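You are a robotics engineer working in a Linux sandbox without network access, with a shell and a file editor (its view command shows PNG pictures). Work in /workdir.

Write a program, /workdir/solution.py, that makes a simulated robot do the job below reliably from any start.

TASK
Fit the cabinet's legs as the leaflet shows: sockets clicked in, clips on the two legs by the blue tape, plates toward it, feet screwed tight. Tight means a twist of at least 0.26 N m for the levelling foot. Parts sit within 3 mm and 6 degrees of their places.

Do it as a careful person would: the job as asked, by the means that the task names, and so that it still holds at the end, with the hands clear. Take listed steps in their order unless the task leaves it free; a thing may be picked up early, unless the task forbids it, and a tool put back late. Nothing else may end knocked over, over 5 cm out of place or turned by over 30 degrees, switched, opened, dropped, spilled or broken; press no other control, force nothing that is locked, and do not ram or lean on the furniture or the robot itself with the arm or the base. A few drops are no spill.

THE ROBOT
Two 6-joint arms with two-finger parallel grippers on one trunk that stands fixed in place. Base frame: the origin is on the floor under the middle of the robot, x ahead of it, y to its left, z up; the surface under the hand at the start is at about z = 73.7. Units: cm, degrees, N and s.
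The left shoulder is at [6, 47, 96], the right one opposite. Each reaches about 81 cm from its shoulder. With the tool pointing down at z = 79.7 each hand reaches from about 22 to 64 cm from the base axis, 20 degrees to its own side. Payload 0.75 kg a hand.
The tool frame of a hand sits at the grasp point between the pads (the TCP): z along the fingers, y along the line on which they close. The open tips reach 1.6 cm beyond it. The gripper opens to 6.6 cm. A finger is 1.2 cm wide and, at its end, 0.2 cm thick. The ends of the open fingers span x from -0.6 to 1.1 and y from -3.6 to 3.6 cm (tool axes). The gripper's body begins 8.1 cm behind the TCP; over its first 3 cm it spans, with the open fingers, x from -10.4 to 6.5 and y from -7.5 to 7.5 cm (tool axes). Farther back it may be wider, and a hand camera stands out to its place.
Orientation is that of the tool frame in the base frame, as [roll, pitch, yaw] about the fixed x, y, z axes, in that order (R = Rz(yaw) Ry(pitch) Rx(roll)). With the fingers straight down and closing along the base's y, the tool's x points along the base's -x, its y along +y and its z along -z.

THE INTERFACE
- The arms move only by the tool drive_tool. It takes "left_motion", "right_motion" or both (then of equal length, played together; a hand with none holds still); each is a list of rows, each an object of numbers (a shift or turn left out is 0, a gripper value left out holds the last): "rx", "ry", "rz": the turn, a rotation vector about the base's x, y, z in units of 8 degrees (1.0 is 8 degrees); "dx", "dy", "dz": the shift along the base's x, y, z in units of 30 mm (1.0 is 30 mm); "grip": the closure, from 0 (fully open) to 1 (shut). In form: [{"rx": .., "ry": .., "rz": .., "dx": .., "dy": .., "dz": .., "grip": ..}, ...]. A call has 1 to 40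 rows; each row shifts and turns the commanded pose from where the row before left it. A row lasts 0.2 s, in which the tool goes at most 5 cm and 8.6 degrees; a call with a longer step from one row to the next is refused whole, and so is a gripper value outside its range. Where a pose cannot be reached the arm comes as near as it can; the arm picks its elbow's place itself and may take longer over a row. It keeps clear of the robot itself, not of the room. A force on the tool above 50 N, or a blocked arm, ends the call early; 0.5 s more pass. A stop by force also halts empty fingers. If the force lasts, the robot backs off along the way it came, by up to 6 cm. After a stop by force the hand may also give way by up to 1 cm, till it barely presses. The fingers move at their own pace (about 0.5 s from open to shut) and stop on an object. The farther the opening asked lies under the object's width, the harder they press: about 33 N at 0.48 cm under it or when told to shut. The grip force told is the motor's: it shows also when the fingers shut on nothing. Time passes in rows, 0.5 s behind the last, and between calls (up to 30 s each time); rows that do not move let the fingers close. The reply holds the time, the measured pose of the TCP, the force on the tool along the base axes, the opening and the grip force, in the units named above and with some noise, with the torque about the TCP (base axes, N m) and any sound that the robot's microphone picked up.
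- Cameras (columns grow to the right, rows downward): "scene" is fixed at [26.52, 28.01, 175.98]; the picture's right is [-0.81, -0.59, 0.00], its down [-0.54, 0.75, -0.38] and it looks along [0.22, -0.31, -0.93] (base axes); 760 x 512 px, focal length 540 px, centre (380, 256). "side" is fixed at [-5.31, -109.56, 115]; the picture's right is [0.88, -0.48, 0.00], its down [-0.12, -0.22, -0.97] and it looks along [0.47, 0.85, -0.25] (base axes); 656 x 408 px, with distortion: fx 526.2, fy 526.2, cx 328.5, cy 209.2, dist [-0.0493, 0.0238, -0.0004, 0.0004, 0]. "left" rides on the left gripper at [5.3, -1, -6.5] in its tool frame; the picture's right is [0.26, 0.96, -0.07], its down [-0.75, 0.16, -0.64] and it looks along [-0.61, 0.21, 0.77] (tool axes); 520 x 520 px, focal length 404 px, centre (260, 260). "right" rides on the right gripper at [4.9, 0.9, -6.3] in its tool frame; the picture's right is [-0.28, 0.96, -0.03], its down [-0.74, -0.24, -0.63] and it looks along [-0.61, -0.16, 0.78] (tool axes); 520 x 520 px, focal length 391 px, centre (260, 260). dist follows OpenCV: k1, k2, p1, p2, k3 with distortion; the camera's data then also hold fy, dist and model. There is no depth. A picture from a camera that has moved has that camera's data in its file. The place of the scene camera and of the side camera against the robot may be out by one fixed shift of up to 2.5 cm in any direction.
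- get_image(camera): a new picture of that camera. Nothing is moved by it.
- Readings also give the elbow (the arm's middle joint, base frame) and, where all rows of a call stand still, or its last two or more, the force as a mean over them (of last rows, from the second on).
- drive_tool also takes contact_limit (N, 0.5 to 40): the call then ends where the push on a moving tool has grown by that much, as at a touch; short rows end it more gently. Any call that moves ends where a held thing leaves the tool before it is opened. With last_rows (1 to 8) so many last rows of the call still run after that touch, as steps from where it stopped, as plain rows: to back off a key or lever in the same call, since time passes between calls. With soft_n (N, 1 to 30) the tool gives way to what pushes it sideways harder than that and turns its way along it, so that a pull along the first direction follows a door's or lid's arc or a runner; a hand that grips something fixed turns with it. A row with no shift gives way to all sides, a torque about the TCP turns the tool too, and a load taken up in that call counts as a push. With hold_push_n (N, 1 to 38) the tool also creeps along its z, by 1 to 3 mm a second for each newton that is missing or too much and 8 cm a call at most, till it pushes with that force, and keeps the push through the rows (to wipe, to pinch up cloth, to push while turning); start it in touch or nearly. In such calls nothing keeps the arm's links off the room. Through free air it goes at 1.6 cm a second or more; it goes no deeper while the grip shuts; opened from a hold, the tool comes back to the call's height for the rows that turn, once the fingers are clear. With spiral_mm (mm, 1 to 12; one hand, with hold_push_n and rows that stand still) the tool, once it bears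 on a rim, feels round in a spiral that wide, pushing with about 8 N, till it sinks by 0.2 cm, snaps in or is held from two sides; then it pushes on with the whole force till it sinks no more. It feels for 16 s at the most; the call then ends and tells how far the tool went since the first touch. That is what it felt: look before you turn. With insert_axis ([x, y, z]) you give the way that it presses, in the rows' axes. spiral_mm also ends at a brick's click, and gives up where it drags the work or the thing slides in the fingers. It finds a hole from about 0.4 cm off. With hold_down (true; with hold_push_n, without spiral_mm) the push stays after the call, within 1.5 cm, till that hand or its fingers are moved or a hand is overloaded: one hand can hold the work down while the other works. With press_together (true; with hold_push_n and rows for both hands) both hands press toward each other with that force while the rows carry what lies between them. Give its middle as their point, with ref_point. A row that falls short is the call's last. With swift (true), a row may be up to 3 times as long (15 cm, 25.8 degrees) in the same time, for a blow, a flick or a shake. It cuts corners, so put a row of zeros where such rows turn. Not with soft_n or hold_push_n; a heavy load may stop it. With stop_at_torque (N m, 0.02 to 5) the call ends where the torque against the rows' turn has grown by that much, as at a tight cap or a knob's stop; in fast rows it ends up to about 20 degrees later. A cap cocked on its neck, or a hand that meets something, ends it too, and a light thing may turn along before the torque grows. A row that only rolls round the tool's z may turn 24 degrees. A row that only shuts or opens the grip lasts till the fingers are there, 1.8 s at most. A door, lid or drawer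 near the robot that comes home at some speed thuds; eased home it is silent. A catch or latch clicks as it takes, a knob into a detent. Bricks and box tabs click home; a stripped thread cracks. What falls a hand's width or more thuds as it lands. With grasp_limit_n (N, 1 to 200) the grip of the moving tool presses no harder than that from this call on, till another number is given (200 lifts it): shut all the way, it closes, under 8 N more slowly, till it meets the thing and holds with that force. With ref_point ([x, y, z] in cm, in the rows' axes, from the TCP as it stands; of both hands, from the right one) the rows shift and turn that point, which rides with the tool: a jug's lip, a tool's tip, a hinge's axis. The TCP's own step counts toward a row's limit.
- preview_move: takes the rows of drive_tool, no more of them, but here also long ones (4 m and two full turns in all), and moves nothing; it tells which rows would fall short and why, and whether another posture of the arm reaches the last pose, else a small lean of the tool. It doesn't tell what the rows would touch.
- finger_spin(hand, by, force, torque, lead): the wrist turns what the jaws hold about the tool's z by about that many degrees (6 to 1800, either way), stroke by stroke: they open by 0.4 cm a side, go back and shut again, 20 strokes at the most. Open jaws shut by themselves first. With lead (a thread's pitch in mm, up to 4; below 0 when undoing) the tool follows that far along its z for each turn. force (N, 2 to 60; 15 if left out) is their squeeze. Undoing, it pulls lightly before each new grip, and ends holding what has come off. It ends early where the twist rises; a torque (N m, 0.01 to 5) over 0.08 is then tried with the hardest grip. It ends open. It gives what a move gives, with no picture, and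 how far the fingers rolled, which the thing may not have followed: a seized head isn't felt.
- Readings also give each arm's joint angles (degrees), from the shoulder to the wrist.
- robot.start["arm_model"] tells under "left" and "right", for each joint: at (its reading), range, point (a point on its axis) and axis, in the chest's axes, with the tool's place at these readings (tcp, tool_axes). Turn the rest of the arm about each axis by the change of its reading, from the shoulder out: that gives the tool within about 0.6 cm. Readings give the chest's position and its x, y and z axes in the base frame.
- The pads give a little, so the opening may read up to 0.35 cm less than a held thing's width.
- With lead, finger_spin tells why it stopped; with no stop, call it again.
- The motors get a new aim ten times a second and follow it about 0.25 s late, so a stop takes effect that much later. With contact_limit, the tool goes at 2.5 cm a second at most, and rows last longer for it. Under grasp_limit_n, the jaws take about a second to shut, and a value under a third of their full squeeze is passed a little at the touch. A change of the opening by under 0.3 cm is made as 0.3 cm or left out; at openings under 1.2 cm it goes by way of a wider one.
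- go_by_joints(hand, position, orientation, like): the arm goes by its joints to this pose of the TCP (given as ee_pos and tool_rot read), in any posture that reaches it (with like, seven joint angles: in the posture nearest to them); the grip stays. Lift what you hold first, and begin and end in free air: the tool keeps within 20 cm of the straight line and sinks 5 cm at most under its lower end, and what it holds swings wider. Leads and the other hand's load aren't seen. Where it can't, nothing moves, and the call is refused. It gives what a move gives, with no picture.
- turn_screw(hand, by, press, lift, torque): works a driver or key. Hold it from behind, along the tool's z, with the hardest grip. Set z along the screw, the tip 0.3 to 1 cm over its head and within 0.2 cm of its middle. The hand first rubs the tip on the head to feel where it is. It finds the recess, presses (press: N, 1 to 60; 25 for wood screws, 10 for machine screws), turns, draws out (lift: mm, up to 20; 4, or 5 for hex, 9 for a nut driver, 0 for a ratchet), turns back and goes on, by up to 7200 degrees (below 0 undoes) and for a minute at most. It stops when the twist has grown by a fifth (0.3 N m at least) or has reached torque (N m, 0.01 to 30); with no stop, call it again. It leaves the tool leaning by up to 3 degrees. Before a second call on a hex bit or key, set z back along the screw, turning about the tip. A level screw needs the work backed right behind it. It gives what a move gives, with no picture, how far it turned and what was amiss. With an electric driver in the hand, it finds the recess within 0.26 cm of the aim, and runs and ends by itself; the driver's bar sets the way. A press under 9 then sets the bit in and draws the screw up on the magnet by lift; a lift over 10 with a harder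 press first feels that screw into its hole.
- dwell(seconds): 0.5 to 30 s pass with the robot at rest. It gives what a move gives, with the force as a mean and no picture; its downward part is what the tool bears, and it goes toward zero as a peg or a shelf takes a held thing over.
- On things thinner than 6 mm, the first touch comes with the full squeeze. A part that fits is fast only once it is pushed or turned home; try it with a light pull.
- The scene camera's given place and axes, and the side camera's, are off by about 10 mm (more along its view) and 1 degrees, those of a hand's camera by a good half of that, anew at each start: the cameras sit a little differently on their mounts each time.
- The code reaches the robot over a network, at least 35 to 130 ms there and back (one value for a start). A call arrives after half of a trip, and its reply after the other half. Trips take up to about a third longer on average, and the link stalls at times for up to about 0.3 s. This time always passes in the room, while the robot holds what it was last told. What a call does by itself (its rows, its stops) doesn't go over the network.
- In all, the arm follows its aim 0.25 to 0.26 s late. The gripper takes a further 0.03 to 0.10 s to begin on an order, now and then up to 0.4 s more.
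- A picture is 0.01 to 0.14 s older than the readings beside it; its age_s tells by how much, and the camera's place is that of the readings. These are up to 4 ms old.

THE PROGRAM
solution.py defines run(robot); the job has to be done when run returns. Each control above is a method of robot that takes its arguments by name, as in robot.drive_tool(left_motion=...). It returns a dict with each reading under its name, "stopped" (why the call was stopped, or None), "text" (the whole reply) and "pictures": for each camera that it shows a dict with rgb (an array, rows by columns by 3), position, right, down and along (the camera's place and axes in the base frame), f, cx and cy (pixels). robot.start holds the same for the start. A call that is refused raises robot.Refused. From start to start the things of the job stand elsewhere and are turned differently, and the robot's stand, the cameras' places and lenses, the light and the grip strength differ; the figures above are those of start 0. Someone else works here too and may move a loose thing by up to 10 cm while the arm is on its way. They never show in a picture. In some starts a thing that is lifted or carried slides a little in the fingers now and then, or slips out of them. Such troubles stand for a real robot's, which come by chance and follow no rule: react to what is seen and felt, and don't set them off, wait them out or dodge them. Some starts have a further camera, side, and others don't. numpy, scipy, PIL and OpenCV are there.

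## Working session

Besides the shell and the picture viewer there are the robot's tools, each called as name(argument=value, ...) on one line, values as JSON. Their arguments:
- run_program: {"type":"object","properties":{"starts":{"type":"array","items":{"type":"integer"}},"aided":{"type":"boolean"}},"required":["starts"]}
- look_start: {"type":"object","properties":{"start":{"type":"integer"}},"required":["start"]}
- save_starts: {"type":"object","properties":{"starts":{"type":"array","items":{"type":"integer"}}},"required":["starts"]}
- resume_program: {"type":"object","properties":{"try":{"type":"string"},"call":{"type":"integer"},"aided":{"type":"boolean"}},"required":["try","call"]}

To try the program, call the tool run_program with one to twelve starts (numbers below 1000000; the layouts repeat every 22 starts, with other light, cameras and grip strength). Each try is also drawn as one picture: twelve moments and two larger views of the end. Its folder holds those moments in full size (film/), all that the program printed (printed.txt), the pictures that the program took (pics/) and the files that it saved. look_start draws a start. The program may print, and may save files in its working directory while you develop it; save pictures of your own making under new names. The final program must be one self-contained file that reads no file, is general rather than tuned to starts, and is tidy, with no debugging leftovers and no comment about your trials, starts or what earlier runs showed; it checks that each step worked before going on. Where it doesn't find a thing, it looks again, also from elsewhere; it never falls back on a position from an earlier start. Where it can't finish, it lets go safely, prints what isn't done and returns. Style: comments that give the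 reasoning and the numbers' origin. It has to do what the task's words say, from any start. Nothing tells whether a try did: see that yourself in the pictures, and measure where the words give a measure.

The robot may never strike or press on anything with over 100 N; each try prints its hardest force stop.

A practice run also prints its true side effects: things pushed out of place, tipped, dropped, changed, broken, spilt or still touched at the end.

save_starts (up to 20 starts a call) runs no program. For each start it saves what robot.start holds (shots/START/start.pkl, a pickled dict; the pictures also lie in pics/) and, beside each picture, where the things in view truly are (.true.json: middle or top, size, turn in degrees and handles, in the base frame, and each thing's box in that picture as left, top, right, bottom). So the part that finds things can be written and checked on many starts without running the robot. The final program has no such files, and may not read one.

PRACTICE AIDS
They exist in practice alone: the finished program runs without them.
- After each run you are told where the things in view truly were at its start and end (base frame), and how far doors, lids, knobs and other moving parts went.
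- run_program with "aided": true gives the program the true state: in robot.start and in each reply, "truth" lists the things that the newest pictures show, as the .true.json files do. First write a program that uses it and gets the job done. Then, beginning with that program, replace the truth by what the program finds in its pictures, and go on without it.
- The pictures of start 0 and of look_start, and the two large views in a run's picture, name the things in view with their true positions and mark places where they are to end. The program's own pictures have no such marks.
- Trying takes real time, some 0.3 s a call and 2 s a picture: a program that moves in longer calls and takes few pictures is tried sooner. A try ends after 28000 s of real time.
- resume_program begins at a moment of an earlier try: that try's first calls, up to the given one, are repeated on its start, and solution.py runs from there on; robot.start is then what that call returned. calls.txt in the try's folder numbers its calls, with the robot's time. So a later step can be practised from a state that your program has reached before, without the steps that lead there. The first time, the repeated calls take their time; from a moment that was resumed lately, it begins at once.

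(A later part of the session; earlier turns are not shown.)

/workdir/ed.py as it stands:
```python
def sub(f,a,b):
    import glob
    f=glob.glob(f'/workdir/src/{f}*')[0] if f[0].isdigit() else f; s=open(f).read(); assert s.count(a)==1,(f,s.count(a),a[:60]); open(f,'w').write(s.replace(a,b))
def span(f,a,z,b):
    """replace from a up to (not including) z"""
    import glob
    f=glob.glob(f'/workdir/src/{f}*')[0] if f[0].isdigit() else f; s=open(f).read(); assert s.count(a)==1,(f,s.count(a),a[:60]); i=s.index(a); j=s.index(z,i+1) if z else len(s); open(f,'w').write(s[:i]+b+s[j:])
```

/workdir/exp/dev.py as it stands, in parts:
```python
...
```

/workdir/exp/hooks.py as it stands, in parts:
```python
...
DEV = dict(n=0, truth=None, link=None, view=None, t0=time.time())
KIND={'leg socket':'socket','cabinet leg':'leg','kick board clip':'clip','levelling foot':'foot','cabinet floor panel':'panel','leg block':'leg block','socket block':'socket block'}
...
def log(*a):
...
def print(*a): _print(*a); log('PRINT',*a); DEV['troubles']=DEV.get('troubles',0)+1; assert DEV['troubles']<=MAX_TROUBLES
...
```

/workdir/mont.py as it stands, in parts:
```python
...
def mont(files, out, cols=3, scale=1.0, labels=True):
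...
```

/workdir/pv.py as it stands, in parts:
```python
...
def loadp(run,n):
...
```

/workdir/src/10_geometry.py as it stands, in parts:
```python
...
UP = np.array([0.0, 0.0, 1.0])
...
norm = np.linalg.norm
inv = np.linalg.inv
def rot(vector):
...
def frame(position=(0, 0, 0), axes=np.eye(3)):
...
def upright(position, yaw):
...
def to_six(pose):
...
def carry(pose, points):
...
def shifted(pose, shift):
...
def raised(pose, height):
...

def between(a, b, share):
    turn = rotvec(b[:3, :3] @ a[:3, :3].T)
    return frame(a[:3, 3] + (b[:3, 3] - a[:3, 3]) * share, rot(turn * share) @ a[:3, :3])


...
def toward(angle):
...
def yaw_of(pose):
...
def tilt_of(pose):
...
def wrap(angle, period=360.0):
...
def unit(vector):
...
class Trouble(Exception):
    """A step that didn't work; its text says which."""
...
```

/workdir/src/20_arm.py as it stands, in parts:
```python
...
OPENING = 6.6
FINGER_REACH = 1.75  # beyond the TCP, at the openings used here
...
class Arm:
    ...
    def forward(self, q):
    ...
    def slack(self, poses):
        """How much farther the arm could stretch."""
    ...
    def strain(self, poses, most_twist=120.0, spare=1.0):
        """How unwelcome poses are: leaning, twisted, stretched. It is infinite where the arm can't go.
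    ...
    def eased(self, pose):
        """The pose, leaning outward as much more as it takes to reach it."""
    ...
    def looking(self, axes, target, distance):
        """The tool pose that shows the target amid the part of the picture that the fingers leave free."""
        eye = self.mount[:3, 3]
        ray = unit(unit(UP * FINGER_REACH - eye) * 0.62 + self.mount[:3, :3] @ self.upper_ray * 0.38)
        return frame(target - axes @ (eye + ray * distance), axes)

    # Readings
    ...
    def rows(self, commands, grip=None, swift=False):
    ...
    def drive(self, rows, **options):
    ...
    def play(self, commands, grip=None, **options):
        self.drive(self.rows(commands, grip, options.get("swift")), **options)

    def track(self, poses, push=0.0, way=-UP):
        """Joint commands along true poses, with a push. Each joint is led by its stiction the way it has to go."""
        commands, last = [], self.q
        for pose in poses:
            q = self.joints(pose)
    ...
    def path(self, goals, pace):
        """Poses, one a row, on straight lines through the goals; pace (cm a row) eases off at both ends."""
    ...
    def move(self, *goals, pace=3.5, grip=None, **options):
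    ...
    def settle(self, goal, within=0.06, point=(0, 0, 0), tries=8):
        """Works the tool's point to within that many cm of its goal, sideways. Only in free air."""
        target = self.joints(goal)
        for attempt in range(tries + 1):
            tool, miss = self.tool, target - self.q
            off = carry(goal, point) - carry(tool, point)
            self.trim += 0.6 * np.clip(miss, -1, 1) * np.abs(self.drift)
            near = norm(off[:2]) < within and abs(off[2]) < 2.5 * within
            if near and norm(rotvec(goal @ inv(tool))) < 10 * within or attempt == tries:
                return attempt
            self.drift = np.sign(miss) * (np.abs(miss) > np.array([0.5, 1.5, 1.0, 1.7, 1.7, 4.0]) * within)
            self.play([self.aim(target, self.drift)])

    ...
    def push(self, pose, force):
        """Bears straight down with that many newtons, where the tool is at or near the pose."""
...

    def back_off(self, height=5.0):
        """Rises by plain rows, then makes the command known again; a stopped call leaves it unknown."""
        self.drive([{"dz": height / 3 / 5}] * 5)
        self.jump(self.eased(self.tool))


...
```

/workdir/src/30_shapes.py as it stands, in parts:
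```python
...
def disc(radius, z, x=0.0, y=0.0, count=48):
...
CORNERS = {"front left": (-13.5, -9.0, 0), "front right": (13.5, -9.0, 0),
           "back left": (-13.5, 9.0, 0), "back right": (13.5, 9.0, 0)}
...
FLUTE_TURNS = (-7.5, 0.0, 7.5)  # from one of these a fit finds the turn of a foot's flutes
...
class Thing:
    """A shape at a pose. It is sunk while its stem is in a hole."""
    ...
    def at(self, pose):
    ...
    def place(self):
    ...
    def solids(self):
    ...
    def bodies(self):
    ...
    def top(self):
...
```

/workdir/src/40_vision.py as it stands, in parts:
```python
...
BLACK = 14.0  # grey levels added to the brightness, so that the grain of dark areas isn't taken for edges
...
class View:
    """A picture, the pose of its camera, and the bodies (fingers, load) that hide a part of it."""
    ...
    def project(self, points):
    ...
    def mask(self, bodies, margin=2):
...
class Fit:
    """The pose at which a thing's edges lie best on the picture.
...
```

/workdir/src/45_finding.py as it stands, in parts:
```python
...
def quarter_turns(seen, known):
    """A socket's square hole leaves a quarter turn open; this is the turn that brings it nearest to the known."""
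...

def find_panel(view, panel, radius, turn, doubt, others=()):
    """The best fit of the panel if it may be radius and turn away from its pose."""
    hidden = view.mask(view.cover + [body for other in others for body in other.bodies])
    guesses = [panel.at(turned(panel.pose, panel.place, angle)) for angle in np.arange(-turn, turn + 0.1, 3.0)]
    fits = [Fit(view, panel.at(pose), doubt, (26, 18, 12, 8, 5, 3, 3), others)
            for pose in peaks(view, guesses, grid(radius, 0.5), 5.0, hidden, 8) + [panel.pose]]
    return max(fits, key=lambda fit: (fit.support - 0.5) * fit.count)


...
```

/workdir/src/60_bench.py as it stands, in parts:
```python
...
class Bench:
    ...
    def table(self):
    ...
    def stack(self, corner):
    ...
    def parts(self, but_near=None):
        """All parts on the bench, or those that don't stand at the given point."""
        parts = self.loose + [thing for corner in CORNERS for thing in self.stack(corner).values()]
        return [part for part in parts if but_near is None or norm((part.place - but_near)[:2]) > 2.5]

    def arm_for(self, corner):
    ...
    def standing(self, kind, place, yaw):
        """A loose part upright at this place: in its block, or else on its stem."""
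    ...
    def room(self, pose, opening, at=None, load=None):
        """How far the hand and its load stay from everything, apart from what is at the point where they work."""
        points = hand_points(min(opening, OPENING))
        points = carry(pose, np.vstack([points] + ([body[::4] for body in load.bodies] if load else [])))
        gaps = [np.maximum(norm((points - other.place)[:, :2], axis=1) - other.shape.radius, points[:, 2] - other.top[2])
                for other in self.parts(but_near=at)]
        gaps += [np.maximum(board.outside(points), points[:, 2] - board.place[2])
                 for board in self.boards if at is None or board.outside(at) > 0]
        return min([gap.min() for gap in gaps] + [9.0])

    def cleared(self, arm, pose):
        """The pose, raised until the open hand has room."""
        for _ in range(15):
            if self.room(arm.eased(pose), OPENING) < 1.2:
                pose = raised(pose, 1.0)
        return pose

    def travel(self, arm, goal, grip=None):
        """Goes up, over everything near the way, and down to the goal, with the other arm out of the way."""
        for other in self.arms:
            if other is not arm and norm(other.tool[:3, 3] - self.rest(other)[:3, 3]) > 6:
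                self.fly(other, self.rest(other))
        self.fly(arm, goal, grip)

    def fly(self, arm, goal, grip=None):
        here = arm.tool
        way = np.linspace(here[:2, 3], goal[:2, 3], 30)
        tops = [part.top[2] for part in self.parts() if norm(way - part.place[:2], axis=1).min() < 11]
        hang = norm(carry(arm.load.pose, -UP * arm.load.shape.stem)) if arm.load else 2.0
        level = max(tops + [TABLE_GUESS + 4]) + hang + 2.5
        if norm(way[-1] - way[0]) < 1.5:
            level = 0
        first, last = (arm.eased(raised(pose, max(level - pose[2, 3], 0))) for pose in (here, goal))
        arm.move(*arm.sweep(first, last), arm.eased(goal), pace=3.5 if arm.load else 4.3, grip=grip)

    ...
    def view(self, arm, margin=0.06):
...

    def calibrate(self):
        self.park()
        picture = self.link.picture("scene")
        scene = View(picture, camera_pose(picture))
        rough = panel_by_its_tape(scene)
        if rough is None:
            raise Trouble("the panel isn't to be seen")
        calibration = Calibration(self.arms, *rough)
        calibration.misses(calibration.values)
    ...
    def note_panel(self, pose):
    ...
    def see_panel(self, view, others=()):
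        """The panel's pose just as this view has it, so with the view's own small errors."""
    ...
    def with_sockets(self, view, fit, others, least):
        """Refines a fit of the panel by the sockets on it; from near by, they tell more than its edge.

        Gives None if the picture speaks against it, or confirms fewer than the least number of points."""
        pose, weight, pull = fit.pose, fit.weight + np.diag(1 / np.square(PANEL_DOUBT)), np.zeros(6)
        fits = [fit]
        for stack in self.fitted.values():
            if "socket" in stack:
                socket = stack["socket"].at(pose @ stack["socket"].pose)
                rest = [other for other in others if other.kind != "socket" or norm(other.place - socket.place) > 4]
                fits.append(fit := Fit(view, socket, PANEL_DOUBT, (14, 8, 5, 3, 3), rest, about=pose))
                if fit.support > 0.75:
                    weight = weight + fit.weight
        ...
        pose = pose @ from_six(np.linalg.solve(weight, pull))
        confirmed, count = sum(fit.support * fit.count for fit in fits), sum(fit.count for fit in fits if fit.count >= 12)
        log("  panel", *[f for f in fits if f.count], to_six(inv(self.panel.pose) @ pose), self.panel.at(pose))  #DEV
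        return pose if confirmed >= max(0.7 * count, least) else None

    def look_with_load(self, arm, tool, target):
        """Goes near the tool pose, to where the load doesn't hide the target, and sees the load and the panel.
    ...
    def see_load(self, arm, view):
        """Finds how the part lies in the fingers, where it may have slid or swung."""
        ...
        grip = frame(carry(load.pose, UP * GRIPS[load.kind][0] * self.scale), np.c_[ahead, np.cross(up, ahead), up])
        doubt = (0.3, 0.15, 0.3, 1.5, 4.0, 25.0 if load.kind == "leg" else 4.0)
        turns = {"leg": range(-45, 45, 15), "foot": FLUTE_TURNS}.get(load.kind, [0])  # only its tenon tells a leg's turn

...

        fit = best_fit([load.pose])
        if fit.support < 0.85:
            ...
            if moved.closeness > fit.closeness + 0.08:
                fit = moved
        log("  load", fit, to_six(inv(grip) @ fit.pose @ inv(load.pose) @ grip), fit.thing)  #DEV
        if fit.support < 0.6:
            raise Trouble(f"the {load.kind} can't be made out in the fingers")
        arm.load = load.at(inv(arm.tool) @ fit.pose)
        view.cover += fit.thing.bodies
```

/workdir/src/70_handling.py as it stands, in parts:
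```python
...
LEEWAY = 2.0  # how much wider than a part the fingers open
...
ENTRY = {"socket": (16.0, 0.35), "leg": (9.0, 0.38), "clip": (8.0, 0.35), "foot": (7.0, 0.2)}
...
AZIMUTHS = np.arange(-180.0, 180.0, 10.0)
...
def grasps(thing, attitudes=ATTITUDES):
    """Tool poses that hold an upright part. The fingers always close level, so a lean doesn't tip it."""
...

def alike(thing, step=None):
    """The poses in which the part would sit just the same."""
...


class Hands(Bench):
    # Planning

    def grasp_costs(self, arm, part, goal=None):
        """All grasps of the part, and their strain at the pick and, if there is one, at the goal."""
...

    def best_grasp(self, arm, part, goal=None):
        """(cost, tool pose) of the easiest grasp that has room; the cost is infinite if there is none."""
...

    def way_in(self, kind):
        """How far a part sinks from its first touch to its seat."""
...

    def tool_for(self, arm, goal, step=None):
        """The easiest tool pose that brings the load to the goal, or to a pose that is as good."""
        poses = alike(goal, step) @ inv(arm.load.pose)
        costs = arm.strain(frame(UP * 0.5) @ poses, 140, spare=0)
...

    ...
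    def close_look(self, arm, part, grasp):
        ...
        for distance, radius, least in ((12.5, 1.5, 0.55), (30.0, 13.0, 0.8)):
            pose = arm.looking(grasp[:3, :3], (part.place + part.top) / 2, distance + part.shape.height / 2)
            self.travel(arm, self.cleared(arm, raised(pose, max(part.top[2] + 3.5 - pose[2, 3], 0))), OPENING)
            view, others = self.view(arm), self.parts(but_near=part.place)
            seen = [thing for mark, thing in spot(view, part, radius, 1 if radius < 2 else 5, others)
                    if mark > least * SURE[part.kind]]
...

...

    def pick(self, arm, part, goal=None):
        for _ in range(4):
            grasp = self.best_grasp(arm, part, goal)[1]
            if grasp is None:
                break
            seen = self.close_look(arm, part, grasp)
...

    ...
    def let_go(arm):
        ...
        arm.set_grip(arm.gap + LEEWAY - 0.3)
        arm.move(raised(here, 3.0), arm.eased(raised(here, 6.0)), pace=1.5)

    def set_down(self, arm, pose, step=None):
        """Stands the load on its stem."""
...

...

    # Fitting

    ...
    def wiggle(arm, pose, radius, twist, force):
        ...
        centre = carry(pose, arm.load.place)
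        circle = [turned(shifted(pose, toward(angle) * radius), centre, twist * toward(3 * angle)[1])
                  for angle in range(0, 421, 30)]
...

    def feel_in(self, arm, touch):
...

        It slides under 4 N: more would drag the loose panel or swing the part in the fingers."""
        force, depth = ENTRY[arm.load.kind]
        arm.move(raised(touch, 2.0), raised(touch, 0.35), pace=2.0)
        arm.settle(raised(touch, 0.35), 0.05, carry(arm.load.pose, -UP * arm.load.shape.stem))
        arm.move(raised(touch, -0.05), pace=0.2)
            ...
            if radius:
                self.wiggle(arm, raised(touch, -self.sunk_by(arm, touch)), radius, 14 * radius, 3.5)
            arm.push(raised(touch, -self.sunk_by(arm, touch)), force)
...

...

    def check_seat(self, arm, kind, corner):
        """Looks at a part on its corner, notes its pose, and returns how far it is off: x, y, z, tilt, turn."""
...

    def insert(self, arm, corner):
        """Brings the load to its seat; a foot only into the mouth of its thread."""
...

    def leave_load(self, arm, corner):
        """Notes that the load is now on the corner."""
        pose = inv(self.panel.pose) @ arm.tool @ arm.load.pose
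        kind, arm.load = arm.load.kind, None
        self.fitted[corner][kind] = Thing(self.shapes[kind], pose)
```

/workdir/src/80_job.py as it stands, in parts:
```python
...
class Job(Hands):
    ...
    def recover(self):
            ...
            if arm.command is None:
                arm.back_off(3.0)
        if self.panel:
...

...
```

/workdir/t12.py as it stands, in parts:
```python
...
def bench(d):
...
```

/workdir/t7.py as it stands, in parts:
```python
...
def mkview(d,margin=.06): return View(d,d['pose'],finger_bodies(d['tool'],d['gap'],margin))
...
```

resume_program(try="019_start23", call=887, aided=true)

```text
start 23: the program ran to its end; ended at 1574 s after 40 calls; force stops 0; side effects: none; picture: runs/020_start23/film.png
truly, at the start (base frame, cm): cabinet floor panel middle [53.5, -4.0, 74.0], turned -122.0 degrees; cabinet leg middle [43.3, -31.7, 77.9], turned 87.0 degrees; kick board clip middle [43.9, 37.4, 74.0], turned -76.0 degrees; cabinet leg middle [50.9, -32.1, 77.9], turned 1.0 degrees; kick board clip middle [43.9, 23.7, 74.0], turned -144.0 degrees; cabinet leg middle [58.6, -32.5, 77.9], turned 87.0 degrees; cabinet leg middle [66.3, -32.9, 77.9], turned 87.0 degrees; leg socket middle [62.3, 39.4, 75.6], turned -126.0 degrees; levelling foot middle [42.8, -39.3, 75.1], turned -41.0 degrees; leg socket middle [57.4, 32.7, 75.6], turned -126.0 degrees; levelling foot middle [50.5, -39.7, 75.1], turned -113.0 degrees; leg socket middle [69.0, 34.5, 75.6], turned -126.0 degrees; levelling foot middle [58.2, -40.1, 75.1], turned -56.0 degrees; leg socket middle [64.1, 27.8, 75.6], turned -126.0 degrees; levelling foot middle [65.9, -40.5, 75.1], turned 76.0 degrees; leg block middle [54.5, -36.2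, 74.2], turned -93.0 degrees
truly, at the end (base frame, cm): cabinet floor panel middle [54.6, -2.2, 74.0], turned -98.0 degrees; cabinet leg middle [61.0, -15.7, 80.0], turned 82.0 degrees; kick board clip middle [47.6, 11.3, 78.2], turned -93.0 degrees; cabinet leg middle [48.1, 11.4, 80.0], turned -8.0 degrees; kick board clip middle [44.1, -13.2, 78.2], turned -103.0 degrees; cabinet leg middle [44.5, -13.3, 80.0], turned 172.0 degrees; cabinet leg middle [64.6, 9.0, 80.0], turned 172.0 degrees; leg socket middle [64.6, 9.0, 75.6], turned -98.0 degrees; levelling foot middle [44.5, -13.3, 84.2], turned -177.0 degrees; leg socket middle [48.1, 11.4, 75.6], turned -98.0 degrees; levelling foot middle [61.0, -15.7, 84.2], turned 86.0 degrees; leg socket middle [44.5, -13.4, 75.6], turned -98.0 degrees; levelling foot middle [48.1, 11.4, 84.2], turned -176.0 degrees; leg socket middle [61.0, -15.7, 75.6], turned -98.0 degrees; levelling foot middle [64.6, 9.0, 84.2], turned -56.0 degrees; leg block middle [54.5, -36.2, 74.2], turned -93.0 degrees
All legs are fitted.
```

```bash
cd /workdir && cut -c1-250 runs/020_start23/log.txt | grep -v 'block\|survey' | sed 's/^ *[0-9]* #[0-9]* c[0-9]* //'; python3 - <<'E'
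import pickle,numpy as np
from t7 import *
d=pickle.load(open('runs/020_start23/p_001.pkl','rb'))
print(d.keys())
E
python3 pv.py 020_start23 1,2 2 1.0 - 0.7 nofit
```

```text
preview 0 28 21 every row is in reach
preview 0 26 21 every row is in reach
preview 0 24 21 every row is in reach
preview 0 22 21 left hand would fall short: row 21 (row 21: the arm would meet the robot's body; short by 0.7 cm and 0.0 degrees; no clear posture reaches the last pose from here; it does with the tool turned by [-10.0, 11.0, 0.0] degrees 
preview 0 20 21 left hand would fall short: row 19, 20, 21 (row 19: the arm would meet the robot's body; short by 0.5 cm and 0.0 degrees; no clear posture reaches the last pose from here; it does with the tool turned by [-10.0, 11.0, 0.0] 
preview 0 18 21 left hand would fall short: row 18, 19, 20, 21 (row 18: the arm would meet the robot's body; short by 2.1 cm and 0.0 degrees; no clear posture reaches the last pose from here)
preview 12 28 21 every row is in reach
preview 12 26 21 every row is in reach
preview 12 24 21 left hand would fall short: row 20, 21 (row 20: the arm would meet the robot's body; short by 1.4 cm and 0.0 degrees; no clear posture reaches the last pose from here; it does with the tool turned by [1.0, 15.0, 0.0] degre
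preview 12 22 21 left hand would fall short: row 20, 21 (row 20: the arm would meet the robot's body; short by 1.4 cm and 0.0 degrees; no clear posture reaches the last pose from here; it does with the tool turned by [-20.0, 22.0, -5.0] de
preview 12 20 21 left hand would fall short: row 19, 20, 21 (row 19: the arm would meet the robot's body; short by 2.3 cm and 0.0 degrees; no clear posture reaches the last pose from here; it does with the tool turned by [1.0, 30.0, 0.0] d
preview 12 18 21 left hand would fall short: row 18, 19, 20, 21 (row 18: the arm would meet the robot's body; short by 2.1 cm and 0.0 degrees; no clear posture reaches the last pose from here)
preview 24 28 21 every row is in reach
preview 24 26 21 left hand would fall short: row 20, 21 (row 20: the arm would meet the robot's body; short by 2.4 cm and 0.0 degrees; no clear posture reaches the last pose from here; it does with the tool turned by [-9.0, 11.0, -4.0] deg
preview 24 24 21 left hand would fall short: row 19, 20, 21 (row 19: the arm would meet the robot's body; short by 0.4 cm and 0.0 degrees; no clear posture reaches the last pose from here; it does with the tool turned by [1.0, 30.0, 0.0] d
preview 24 22 21 left hand would fall short: row 19, 20, 21 (row 19: the arm would meet the robot's body; short by 1.5 cm and 0.0 degrees; no clear posture reaches the last pose from here)
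preview 24 20 21 left hand would fall short: row 19, 20, 21 (row 19: the arm would meet the robot's body; short by 3.2 cm and 0.0 degrees; no clear posture reaches the last pose from here)
preview 24 18 21 left hand would fall short: row 18, 19, 20, 21 (row 18: the arm would meet the robot's body; short by 1.8 cm and 0.0 degrees; no clear posture reaches the last pose from here)
preview 36 28 21 left hand would fall short: row 19 (row 19: the arm would meet the robot's body; short by 1.3 cm and 0.0 degrees; another posture of the arm reaches the last pose)
preview 36 26 21 left hand would fall short: row 19, 20, 21 (row 19: the arm would meet the robot's body; short by 2.1 cm and 0.0 degrees; no clear posture reaches the last pose from here; it does with the tool turned by [-16.0, 22.0, -13.
preview 36 24 21 left hand would fall short: row 19, 20, 21 (row 19: the arm would meet the robot's body; short by 2.1 cm and 0.0 degrees; no clear posture reaches the last pose from here)
preview 36 22 21 left hand would fall short: row 19, 20, 21 (row 19: the arm would meet the robot's body; short by 2.5 cm and 0.0 degrees; no clear posture reaches the last pose from here)
preview 36 20 21 left hand would fall short: row 19, 20, 21 (row 19: the arm would meet the robot's body; short by 3.9 cm and 0.0 degrees; no clear posture reaches the last pose from here)
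preview 36 18 21 left hand would fall short: row 18, 19, 20, 21 (row 18: the arm would meet the robot's body; short by 1.4 cm and 0.0 degrees; no clear posture reaches the last pose from here)
slide [39.76 0.77 74.78 -0.00 -0.00 -99.16] [53.11 -4.42 74.78 -0.00 -0.00 -99.16] 70.14
  panel sup 1.00/112 sup 1.00/17 sup 1.00/41 [0.01 -0.02 0.02 0.02 -0.01 -0.09] panel[39.75 0.76 74.79] y-99 t0.0 (err[-0.55 -0.24 -0.04] y-0 T0)
  shoved l[40.50 1.10 75.89] az -9 ln 6 sl 3.6 Fz 5 Tz 0.06 gap 6.57 off[0.96 0.30 0.19] goal az -9 ln 6
slide [54.00 -2.44 74.78 -0.00 -0.00 -98.39] [54.00 -2.44 74.78 -0.00 -0.00 -98.39] 69.55
== clearing the hands 0
PRINT All legs are fitted.
real 3088.66 cpu 6.79
dict_keys(['position', 'right', 'down', 'along', 'f', 'cx', 'cy', 'age_s', 'rgb', 'cam', 'truth', 'pose', 'tool', 'gap', 'load', 'scale', 'things', 'fits'])
```

View /workdir/v/a.png

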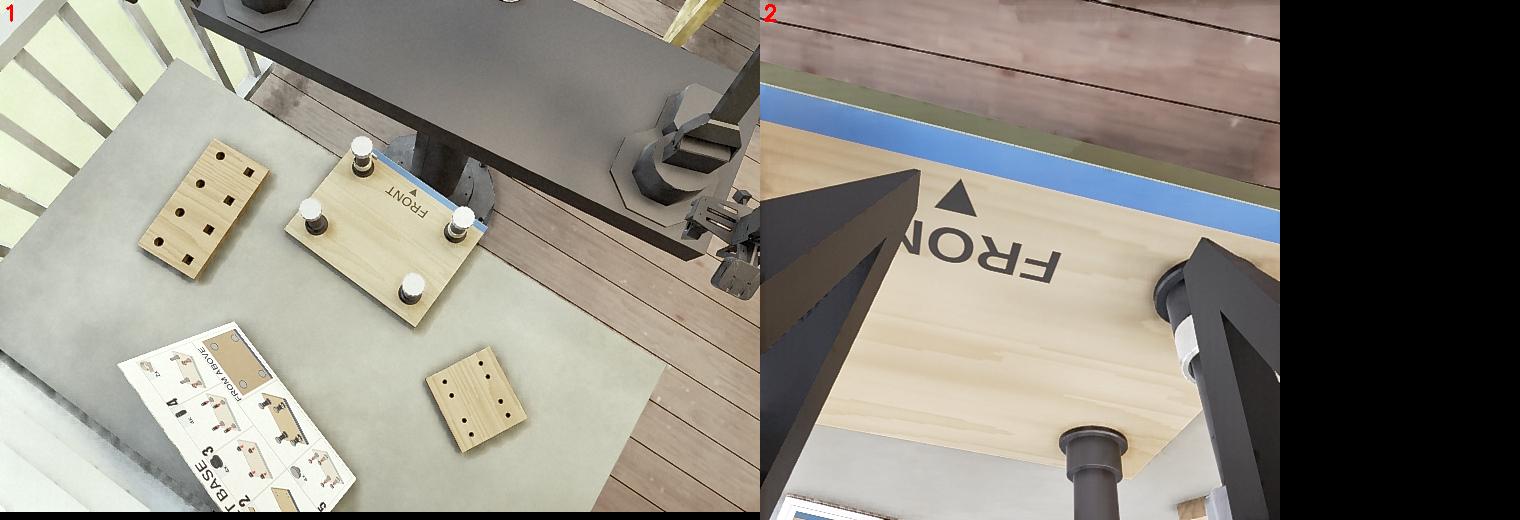

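```bash
cd /workdir && cp -r src /tmp/src_019 && python3 - <<'E'
from ed import *
# --- arm: notice a lost command
sub('20','''        self.drive(self.rows(commands, grip, options.get("swift")), **options)
''','''        self.drive(self.rows(commands, grip, options.get("swift")), **options)
        gap = to_six(inv(self.forward(self.q)) @ self.command)
        if norm(gap[:3]) > 9 or norm(gap[3:]) > 20:  # twice what the hardest push opens up
            self.command = None
            raise Trouble(f"the {self.side} arm didn't follow")
''')
sub('20','''            self.trim += 0.6 * np.clip(miss, -1, 1) * np.abs(self.drift)
''','''            self.trim = np.clip(self.trim + 0.6 * np.clip(miss, -1, 1) * np.abs(self.drift), -1.2, 1.2)
''')
sub('20','''    def back_off(self, height=5.0):
        """Rises by plain rows, then makes the command known again; a stopped call leaves it unknown."""
        self.drive([{"dz": height / 3 / 5}] * 5)
''','''    def back_off(self):
        """Rises 3 cm by plain rows, then makes the command known again; a stopped call leaves it unknown."""
        self.drive([{"dz": 0.2}] * 5)
        self.trim = np.zeros(6)
''')
# --- bench
sub('60','''        """All parts on the bench, or those that don't stand at the given point."""
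        parts = self.loose + [thing for corner in CORNERS for thing in self.stack(corner).values()]
        return [part for part in parts if but_near is None or norm((part.place - but_near)[:2]) > 2.5]
''','''        """All parts on the bench, or those that aren't at or under the given point."""
        parts = self.loose + [thing for corner in CORNERS for thing in self.stack(corner).values()]
        return [part for part in parts
                if but_near is None or norm((part.place - but_near)[:2]) > 2.5 or part.place[2] > but_near[2] + 4]
''')
sub('60','''        gaps = [np.maximum(norm((points - other.place)[:, :2], axis=1) - other.shape.radius, points[:, 2] - other.top[2])
                for other in self.parts(but_near=at)]
''','''        gaps = [np.maximum(norm((points - other.place)[:, :2], axis=1) - other.shape.radius,
                           np.maximum(points[:, 2] - other.top[2], other.place[2] - points[:, 2]))
                for other in self.parts(but_near=at) if norm((other.place - pose[:3, 3])[:2]) < 22]
''')
span('60','    def cleared(','    def travel(','')
sub('60','if norm(way[-1] - way[0]) < 1.5:','if norm(way[-1] - way[0]) < 0.4:')
sub('60','arm.back_off(3.0)','arm.back_off()')
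sub('60','''    def calibrate(self):''','''    def look_at(self, arm, part, axes, distance=13.0):
        """A view of the whole part, with the tool's axes as given, from no nearer than the open hand has room."""
        target = np.vstack(part.bodies).mean(axis=0) if part.kind != "clip" else carry(part.pose, [0, -1.5, 1.5])
        for further in range(30):
            pose = arm.looking(axes, target, distance + part.shape.height / 2 + further)
            axes = arm.eased(pose)[:3, :3]
            if pose[2, 3] > part.top[2] + 3.5 and arm.slack(pose) > 0.3 and self.room(pose, OPENING) > 1.2:
                break
        self.travel(arm, pose, OPENING)
        return self.view(arm)

    def calibrate(self):''')
sub('60','''        confirmed, count = sum(fit.support * fit.count for fit in fits), sum(fit.count for fit in fits if fit.count >= 12)
''','''        if fits[0].support > 0.9 and fits[0].count > 60:  # so much of the panel itself is proof enough
            fits = fits[:1]
        confirmed, count = sum(fit.support * fit.count for fit in fits), sum(fit.count for fit in fits if fit.count >= 12)
''')
span('60','''        doubt = (0.3, 0.15, 0.3, 1.5, 4.0, 25.0''','''        fit = best_fit([load.pose])''','''        turns = FLUTE_TURNS if load.kind in ("foot", "clip") else [0]
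        load.sunk = load.kind == "leg"  # its tenon is left out until the body is found

        def best_fit(poses):
            return max((Fit(view, load.at(spun(pose, turn)), (0.3, 0.15, 0.3, 1.5, 4.0, 4.0), (12, 8, 5, 3, 3),
                            about=pose @ inv(load.pose) @ grip) for pose in poses for turn in turns),
                       key=lambda fit: fit.closeness)

''')
sub('60','''                fit = moved
''','''                fit = moved
        if load.kind == "leg":
            load.sunk = False
            fit = best_fit([spun(fit.pose, tenon_turn(view, fit.thing))])
''')
sub('45','''def find_panel(''','''def tenon_turn(view, leg):
    """The turn of a held leg at which its tenon best covers what is dark beyond the leg's rim.

    Often only one corner of it shows, or nothing; so a turn has to be earned, by 1 pixel in 4 degrees."""
    turns = np.arange(-45, 45, 1.5)
    free = ~view.mask(view.cover + leg.bodies[:1], 1)
    tenons = [view.mask([carry(spun(leg.pose, turn), leg.shape.stems[0])], 0) & free for turn in turns]
    around = view.mask([carry(leg.pose, disc(2.2, -leg.shape.stem))]) & free
    brightness = view.rgb.mean(axis=2)
    darkness = np.clip(2.5 - 4.5 * brightness / np.percentile(np.r_[brightness[around], BLACK], 75), -1, 1)
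    return turns[np.argmax([darkness[tenon].sum() for tenon in tenons] - np.abs(turns) / 4)]


def find_panel(''')
sub('10','''def between(''','''def spun(pose, angle):
    """The pose turned about its own z."""
    return pose @ upright((0, 0, 0), angle)


def between(''')
E
grep -n 'upright((0, 0, 0)' src/*.py; cat t12.py t7.py | head -60
```

```text
src/10_geometry.py:73:    return pose @ upright((0, 0, 0), angle)
src/70_handling.py:29:    return np.array([thing.pose @ upright((0, 0, 0), turn) for turn in range(0, 360, period)])
src/70_handling.py:94:                    thing.pose = thing.pose @ upright((0, 0, 0), quarter_turns(thing, part))
src/70_handling.py:270:        guesses = [panel @ pose @ upright((0, 0, 0), turn) for pose in (part.pose, seat)
src/70_handling.py:287:                arm.load.pose = arm.load.pose @ upright((0, 0, 0), 90)
"""offline replay of see_load / see_panel on saved pictures"""
from t11 import *
import dev,types
def L(*a): print('   ',*['%.2f/%d c%.2f'%(x.support,x.count,x.closeness) if isinstance(x,Fit) else x.place if isinstance(x,Thing) else x for x in a])
dev.log=L
def bench(d):
    b=Job.__new__(Job); W=world(d); b.shapes=make_shapes(d['scale']); b.panel=W[0]; b.blocks={t.kind:t for t in W[1:] if t.kind in BOARDS}; b.fitted={c:{} for c in CORNERS}; b.loose=[]
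    for t in W:
        if t.kind in STEPS:
            local=inv(b.panel.pose)@t.pose; c=[c for c in CORNERS if norm((local-b.seat(t.kind,c))[:2,3])<1.5]
            if c: b.fitted[c[0]][t.kind]=t.at(local)
            else: b.loose.append(t)
    arm=types.SimpleNamespace(tool=d['tool'],gap=d['gap'],load=d['load'] and Thing(b.shapes[d['load'][0]],d['load'][1],False))
    return b,arm
if __name__=='__main__':
  for a in sys.argv[1:]:
    run,n=a.split(':'); d=loadp(run,n); b,arm=bench(d); v=mkview(d); print(a)
    try:
        if arm.load: b.see_load(arm,v)
        b.see_panel(v)
    except Trouble as e: print('   TROUBLE',e)
from dev import *
from pv import loadp
def mkview(d,margin=.06): return View(d,d['pose'],finger_bodies(d['tool'],d['gap'],margin))
def clipshape(p,sc):
    ro,ri,h,px,y0,y1,nx,pz0,pz1=p
    plate=np.array([[-0.9,-y0,pz1],[-px,-y0,pz1],[-px,-y1-.02,pz1]]); plate=np.vstack([plate,plate[::-1]*[-1,1,1]])
    return Shape("clip",sc,PALE,waist=4.15,period=360,solids=[drum(ro,0,h,.1),prism(oblong(-px,px,-y1,-y0,pz0),pz1-pz0),prism(oblong(-nx,nx,-2.6,-1.9,.07),h-.14)],
      marks=[(*along(disc(ri,h-.04)[::-1],.25),PALE),(*along(np.roll(disc(ro-.025,h-.06),8,axis=0)[:41],.3,closed=False),PALE),(*along(plate,.45,closed=False),PALE)])
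if __name__=='__main__':
  P0=np.array([2.075,1.78,1.8,2.17,2.51,2.85,.79,.05,1.75]); ims=[]
  for run,n in (('015_start0',62),('015_start0',63),('015_start11',60),('015_start11',61),('015_start3',58),('015_start3',59),('014_start3',76)):
    d=loadp(run,n); sc=d['scale']; v=mkview(d); pan=d['things'][0][1]
    for k in (1,1.02):
        S=clipshape(P0*[k,k,1,k,k,k,k,1,1],sc)
        if d['load']: pose=d['tool']@d['load'][1]
        else: pose=min([p for kk,p,_ in d['things'] if kk=='clip'],key=lambda p:norm(p[:3,3]-d['tool'][:3,3]))
        f=Fit(v,Thing(S,pose),(1,1,1,2,2,5),(12,8,5,3,3))
        t=min([t for t in d['truth'] if 'clip' in t['name']],key=lambda t:norm(t['centre']-pose[:3,3]))
        print(run,n,k,'sc %.3f'%sc,np.array(t['size'])/sc,'z over table %.2f'%(f.pose[2,3]-pan[2,3]+1.8*sc),'vs truth %.2f'%(f.pose[2,3]+.9*sc-t['centre'][2]),'sup %.2f close %.2f'%(f.support,f.closeness))
        if k==1 and run=='015_start3':
            c=v.project(f.thing.place+UP).astype(int); r=150 if d['load'] else 110; im=draw(v,[f],'',3 if r<150 else 2); kk=im.shape[0]//520; ims.append(im[max(c[1]-r-20,0)*kk:(c[1]+r)*kk,(c[0]-r)*kk:(c[0]+r+30)*kk])
  mont(ims,'v/a.png',2,1)
```

```bash
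cd /workdir && python3 - <<'E'
from ed import *
sub('20','''        ray = unit(unit(UP * FINGER_REACH - eye) * 0.62 + self.mount[:3, :3] @ self.upper_ray * 0.38)
        return frame(target - axes @ (eye + ray * distance), axes)
''','''        tips, rim = unit(UP * FINGER_REACH - eye), self.mount[:3, :3] @ self.upper_ray
        ray = unit(rim + (tips - rim) * max(0.62, 0.3 / norm(tips - rim)))  # a part spans up to 0.5 radians
        return frame(target - axes @ (eye + ray * distance), axes)
''')
sub('60','''        target = np.vstack(part.bodies).mean(axis=0) if part.kind != "clip" else carry(part.pose, [0, -1.5, 1.5])
''','')
sub('60','arm.looking(axes, target, distance + part','arm.looking(axes, (part.place + part.top) / 2, distance + part')
span('70','def alike(','class Hands','''def alike(thing):
    """The poses in which the part would sit just the same."""
    return np.array([spun(thing.pose, turn) for turn in range(0, 360, thing.shape.period or 15)])


''')
span('70','    def best_grasp(','    def way_in','''    def easiest(self, part, poses, costs, places):
        """(cost, index) of the best tool pose that has room for holding the part at its place."""
        best = np.inf, 0
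        for i in np.argsort(costs):
            if costs[i] >= best[0]:
                break
            room = min(self.room(poses[i], part.shape.waist + leeway, places[i]) for leeway in (0, LEEWAY))
            if room > 0.1:
                best = min(best, (costs[i] + 4 * max(1.0 - room, 0), i))
        return best

    def best_grasp(self, arm, part, goal=None, later=0.0):
        """(cost, tool pose) of the easiest grasp, with its later costs; the cost is infinite if there is none."""
        poses, costs = self.grasp_costs(arm, part, goal)
        cost, i = self.easiest(part, poses, costs + later, [part.place] * len(poses))
        return cost, poses[i]

''')
sub('70','def tool_for(self, arm, goal, step=None):','def tool_for(self, arm, goal):')
sub('70','alike(goal, step) @ inv(arm.load.pose)','alike(goal) @ inv(arm.load.pose)')
span('70','''            pose = arm.looking(grasp''','''            seen = [thing''','''            view, others = self.look_at(arm, part, grasp[:3, :3], distance), self.parts(but_near=part.place)
''')
sub('70','thing.pose @ upright((0, 0, 0), quarter_turns(thing, part))','spun(thing.pose, quarter_turns(thing, part))')
sub('70','''    def pick(self, arm, part, goal=None):
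        for _ in range(4):
            grasp = self.best_grasp(arm, part, goal)[1]
            if grasp is None:
''','''    def pick(self, arm, part, goal=None, later=0.0):
        for _ in range(4):
            cost, grasp = self.best_grasp(arm, part, goal, later)
            if np.isinf(cost):
''')
sub('70','''        arm.move(raised(here, 3.0), arm.eased(raised(here, 6.0)), pace=1.5)
''','''        arm.move(raised(here, 3.0), arm.eased(raised(here, 6.0)), pace=1.5)
''')
span('70','    def set_down(','    # Fitting','''    def stands(self, kind, taker, goal=None):
        """The poses in which a part can be stood on the panel, and what each then costs the taker."""
        poses, costs = [], []
        for x, y in itertools.product((-7.5, -5, -2.5, 0, 2.5, 5, 7.5), (-10, -7, -3, 0, 3, 7)):
            part = self.standing(kind, carry(self.panel.pose, np.array([x, y, 0]) * self.scale), yaw_of(self.panel.pose))
            if all(norm((other.place - part.place)[:2]) > 8 for other in self.parts()):
                for turn in range(0, 360, 15):
                    poses.append(spun(part.pose, turn))
                    if turn < (part.shape.period or 1):
                        # Nearer the front, a part that topples may fall off the table.
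                        costs.append(self.best_grasp(taker, part.at(poses[-1]), goal)[0] + 0.5 * (y < -5))
                    else:
                        costs.append(costs[-(part.shape.period or 15) // 15])
        if not poses:
            raise Trouble(f"there is no place to stand the {kind}")
        return np.array(poses), np.array(costs)

    def best_stand(self, arm, load, stands):
        """(cost, tool pose) for standing this load in the best of these poses."""
        tools = stands[0] @ inv(load.pose)
        cost, i = self.easiest(load, tools, arm.strain(frame(UP) @ tools) + stands[1], stands[0][:, :3, 3])
        return cost, tools[i]

    def set_down(self, arm, stands):
        """Stands the load on its stem."""
        cost, tool = self.best_stand(arm, arm.load, stands)
        if np.isinf(cost):
            raise Trouble(f"there is no place to stand the {arm.load.kind}")
        place = carry(tool, arm.load.place)
        self.look_with_load(arm, tool, place - UP * arm.load.shape.stem)
        axis = tool[:3, :3] @ arm.load.pose[:3, 2]
        axes = rot(np.degrees(np.cross(axis, UP))) @ tool[:3, :3]
        tool = frame(place - axes @ arm.load.place, axes)
        arm.move(raised(tool, 2.0), raised(tool, 0.4), pace=2.0)
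        arm.settle(raised(tool, 0.4), 0.1, tries=3)
        arm.move(raised(tool, -0.1), pace=0.2)
        arm.push(raised(tool, -0.1), 2.0)
        log("  down", arm, tool)  #DEV
        here = arm.tool @ arm.load.pose
        part = self.standing(arm.load.kind, here[:3, 3], yaw_of(here))
        self.loose.append(part)
        self.let_go(arm)
        return part

    def hand_over(self, giver, part, taker, goal):
        """Stands a part on the panel where, and turned so that, the taker can best bring it to the goal."""
        stands = self.stands(part.kind, taker, goal)
        # It has to be set down with the same lean as it is picked with.
        later = [self.best_stand(giver, part.at(inv(grasp) @ part.pose), stands)[0]
                 for grasp in grasps(part)[::len(AZIMUTHS)]]
        self.pick(giver, part, later=np.repeat(later, len(AZIMUTHS)))
        return self.set_down(giver, stands)

''')
sub('70','twist * toward(3 * angle)[1]','twist * toward(2 * angle)[1]')
sub('70','''radius, 14 * radius, 3.5)''','''radius, twist * radius, 3.5)''')
sub('70','''        force, depth = ENTRY[arm.load.kind]
''','''        force, depth = ENTRY[arm.load.kind]
        twist = 30 if arm.load.kind == "leg" else 12  # degrees for each cm of radius; a leg's turn is hard to see
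''')
span('70','    def check_seat(','    def insert(','''    def check_seat(self, arm, kind, corner, axes):
        """Looks at a part on its corner, notes its pose, and returns how far it is off: x, y, z, tilt, turn."""
        view, seat = self.look_at(arm, self.stack(corner)[kind], axes), self.seat(kind, corner)
        panel = self.see_panel(view)
        part = self.fitted[corner].pop(kind)
        turns = {"foot": FLUTE_TURNS, "clip": range(-32, 33, 8)}.get(kind, [0])
        # Once let go, it may have dropped to its seat.
        guesses = [panel @ spun(pose, turn) for pose in (part.pose, seat) for turn in turns]
        fit = max((Fit(view, part.at(pose), (0.3, 0.3, 0.3, 1.5, 1.5, 6.0), (14, 8, 5, 3, 3), self.parts())
                   for pose in guesses), key=lambda fit: fit.closeness)
        log("  seat", fit, to_six(inv(panel @ seat) @ fit.pose), fit.thing)  #DEV
        if fit.support < 0.55:
            self.fitted[corner][kind] = part
            return np.full(5, np.inf)
        self.fitted[corner][kind] = part.at(inv(panel) @ fit.pose)
        off = inv(panel @ seat) @ fit.pose
        return np.r_[off[:3, 3], tilt_of(off), wrap(yaw_of(off)) if kind == "clip" else 0]

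''')
sub('70','arm.load.pose = arm.load.pose @ upright((0, 0, 0), 90)','arm.load.pose = spun(arm.load.pose, 90)')
span('70','    def leave_load(',None,'''    def leave_load(self, arm, corner):
        """Notes that the load is now on the corner, and that the panel has gone along with it."""
        pose, kind, arm.load = arm.tool @ arm.load.pose, arm.load.kind, None
        self.note_panel(shifted(self.panel.pose, (pose - self.panel.pose @ self.seat(kind, corner))[:3, 3]))
        self.fitted[corner][kind] = Thing(self.shapes[kind], inv(self.panel.pose) @ pose)


''')
E
cat > t14.py <<'E'
from t12 import *
dev.log=lambda *a:0
rng=np.random.default_rng(0); out=[]
for r in sorted(glob.glob('runs/01[5-9]*')):
    row=[]
    for f in sorted(glob.glob(r+'/p_*.pkl')):
        d=pickle.load(open(f,'rb'))
        if not d.get('load') or d['load'][0]!=sys.argv[1] or not d['truth']: continue
        d=loadp(r[5:],int(f[-7:-4])); res=[]
        T=[t for t in d['truth'] if KIND.get(t['name'])==sys.argv[1]]
        t=min(T,key=lambda t:norm(t['centre']-d['tool'][:3,3]))
        for off in ((rng.normal()*3,rng.uniform(-45,45)) if sys.argv[1]=='leg' else (rng.normal()*4,)):
            b,arm=bench(d); v=mkview(d); per=arm.load.shape.period
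            arm.load.pose=spun(arm.load.pose,wrap(t['yaw']-yaw_of(arm.tool@arm.load.pose),per)+off)
            try: b.see_load(arm,v); res.append('%.0f'%wrap(yaw_of(arm.tool@arm.load.pose)-t['yaw'],per))
            except Trouble: res.append('T')
        row.append('%d:'%int(f[-7:-4])+'/'.join(res))
    print(r[5:],*row)
E
python3 t14.py leg; python3 t14.py clip
```

```text
015_start0 46:-0/-0 49:1/1 52:1/1 54:-1/-1 57:1/1 59:-0/-0 60:-0/0
015_start11 43:0/-0 46:0/1 47:-0/-0 50:-1/0 52:1/1 55:-0/-1 57:0/-0 58:-0/-0
015_start15
015_start20
015_start3 43:1/0 46:0/0 49:-2/-3 51:1/1 54:-1/-1 56:-0/-0
015_start8
016_start15 43:-0/-0 46:-1/-0 49:-1/-1 51:-1/-1 54:0/0 56:0/0
016_start20 46:-0/-0 49:1/1 52:0/0 54:-0/-0 57:1/0 59:0/0
016_start8 45:2/1 49:-0/-0 53:0/44 54:2/43 55:2/-44
017_start15
018_start15 43:-1/-1 46:0/1 49:-1/-1 51:-0/-0 54:-0/-0 56:-0/-1
018_start20 44:0/0 47:-0/-0 50:-1/-1 52:-0/-0 55:-1/-1 57:0/0
018_start8 43:0/0 46:-1/-1 49:-1/-2 51:1/1 54:-0/-0 56:-0/-0
019_start22 43:-0/-0 46:0/1 49:-42/-40 51:0/0 54:7/7 56:0/0
019_start23 43:-0/0 49:0/0 52:-0/-0 54:-0/-0 57:-34/-35 59:1/1
019_start25 43:1/0 46:0/-0 49:-0/-1 51:0/0 54:1/1 56:0/-0
019_start27 43:-0/-1 46:-0/-0 49:4/-5 51:-1/-0 54:-1/-0 56:-1/-1
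019_start36 46:0/0 49:-1/-1 52:0/0 54:-0/-1 57:1/1 59:1/0
019_start42 43:-0/-0 46:0/0 49:0/0 51:0/-0 54:-1/-0 56:-1/-1 57:30/31 58:-3/-3 60:30/29 62:-0/-5
015_start0 63:1 64:0 65:1 68:0 69:0 72:0 73:0 76:1
015_start11 61:-0 62:-0 63:-0 66:-1 67:0 68:-0 71:-1 72:0 75:0
015_start15
015_start20
015_start3 59:0 60:1 63:-0 64:0
015_start8
016_start15 59:-0 62:-1 64:-0
016_start20 62:1 67:1 69:-0
016_start8
017_start15
018_start15 59:0 62:0 64:-0
018_start20 62:1 68:-0 70:0
018_start8 59:-0 62:-0 64:0
019_start22 59:1 62:1 64:1
019_start23 62:-0 65:-0 67:0
019_start25 59:-0 62:0 64:1
019_start27 59:0 62:-1 64:-1
019_start36 62:-0 65:0 67:1
019_start42 65:0 71:0 73:-0
```

```bash
cd /workdir && cat > /tmp/k.py <<'E'
import sys; sys.path.insert(0,'/workdir')
from t12 import *
dev.log=lambda *a:0
ims=[]
for a in sys.argv[1:]:
    run,n=a.split(':'); d=loadp(run,n); b,arm=bench(d); v=mkview(d)
    t=min([t for t in d['truth'] if KIND.get(t['name'])=='leg'],key=lambda t:norm(t['centre']-d['tool'][:3,3]))
    arm.load.pose=spun(arm.load.pose,wrap(t['yaw']-yaw_of(arm.tool@arm.load.pose),90)); b.see_load(arm,v)
    P=arm.tool@arm.load.pose; Q=spun(P,t['yaw']-yaw_of(P)); S=arm.load.shape; k=4
    im=cv2.resize(v.rgb[:,:,::-1].astype(np.uint8),None,fx=k,fy=k,interpolation=cv2.INTER_CUBIC)
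    for pose,body,col in((P,S.stems[0],(0,0,255)),(Q,S.stems[0],(0,255,0)),(P,S.solids[0],(255,255,0))):
        cv2.polylines(im,[cv2.convexHull(((v.project(carry(pose,body))+.5)*k).astype(np.int32))],True,col,1)
    c=v.project(carry(P,-UP*S.stem))*k; ims.append(cv2.getRectSubPix(im,(420,300),(float(c[0]),float(c[1]-40))))
mont(ims,'v/a.png',3,1)
E
python3 /tmp/k.py 019_start22:49 019_start22:54 019_start23:57 019_start42:57 019_start42:60 019_start27:49
```

```text
(no output)
```

View /workdir/v/a.png

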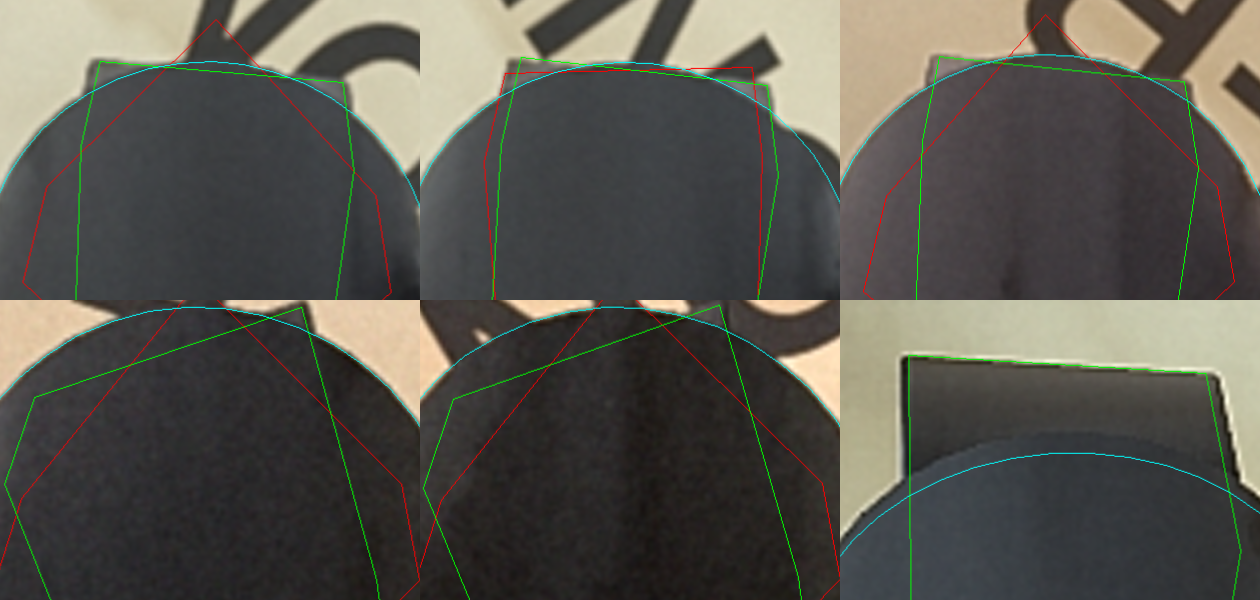

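```bash
cd /workdir && cat > /tmp/k2.py <<'E'
import sys; sys.path.insert(0,'/workdir')
from t12 import *
for run in ('019_start22','019_start36','018_start8','018_start15'):
    d=loadp(run,22); b,arm=bench(d) if d['things'] else (None,None); v=View(d,d['pose'])
    X,Y=np.meshgrid(np.arange(-9,9,.1),np.arange(-12.6,0,.1)); u=v.project(carry(b.panel.pose,np.stack([X,Y,0*X],-1)*b.scale)).astype(np.float32)
    g=cv2.remap(v.rgb.mean(2),u[...,0],u[...,1],1); m=g<.65*np.median(g); lo=m&(Y<-9.8)
    print(run,d['cam'],round(b.scale,3),X[m].min().round(1),X[m].max().round(1),Y[m].min().round(1),Y[m].max().round(1),'text from',Y[m&(abs(X)>2)].min().round(1))
E
python3 /tmp/k2.py
```

```text
019_start22 scene 0.93 -5.5 5.6 -12.1 -7.2 text from -9.4
019_start36 scene 0.969 -5.5 5.6 -12.1 -7.2 text from -9.4
018_start8 scene 0.978 -5.4 5.6 -12.1 -7.2 text from -9.3
018_start15 scene 0.952 -5.4 5.6 -12.1 -7.2 text from -9.3
```

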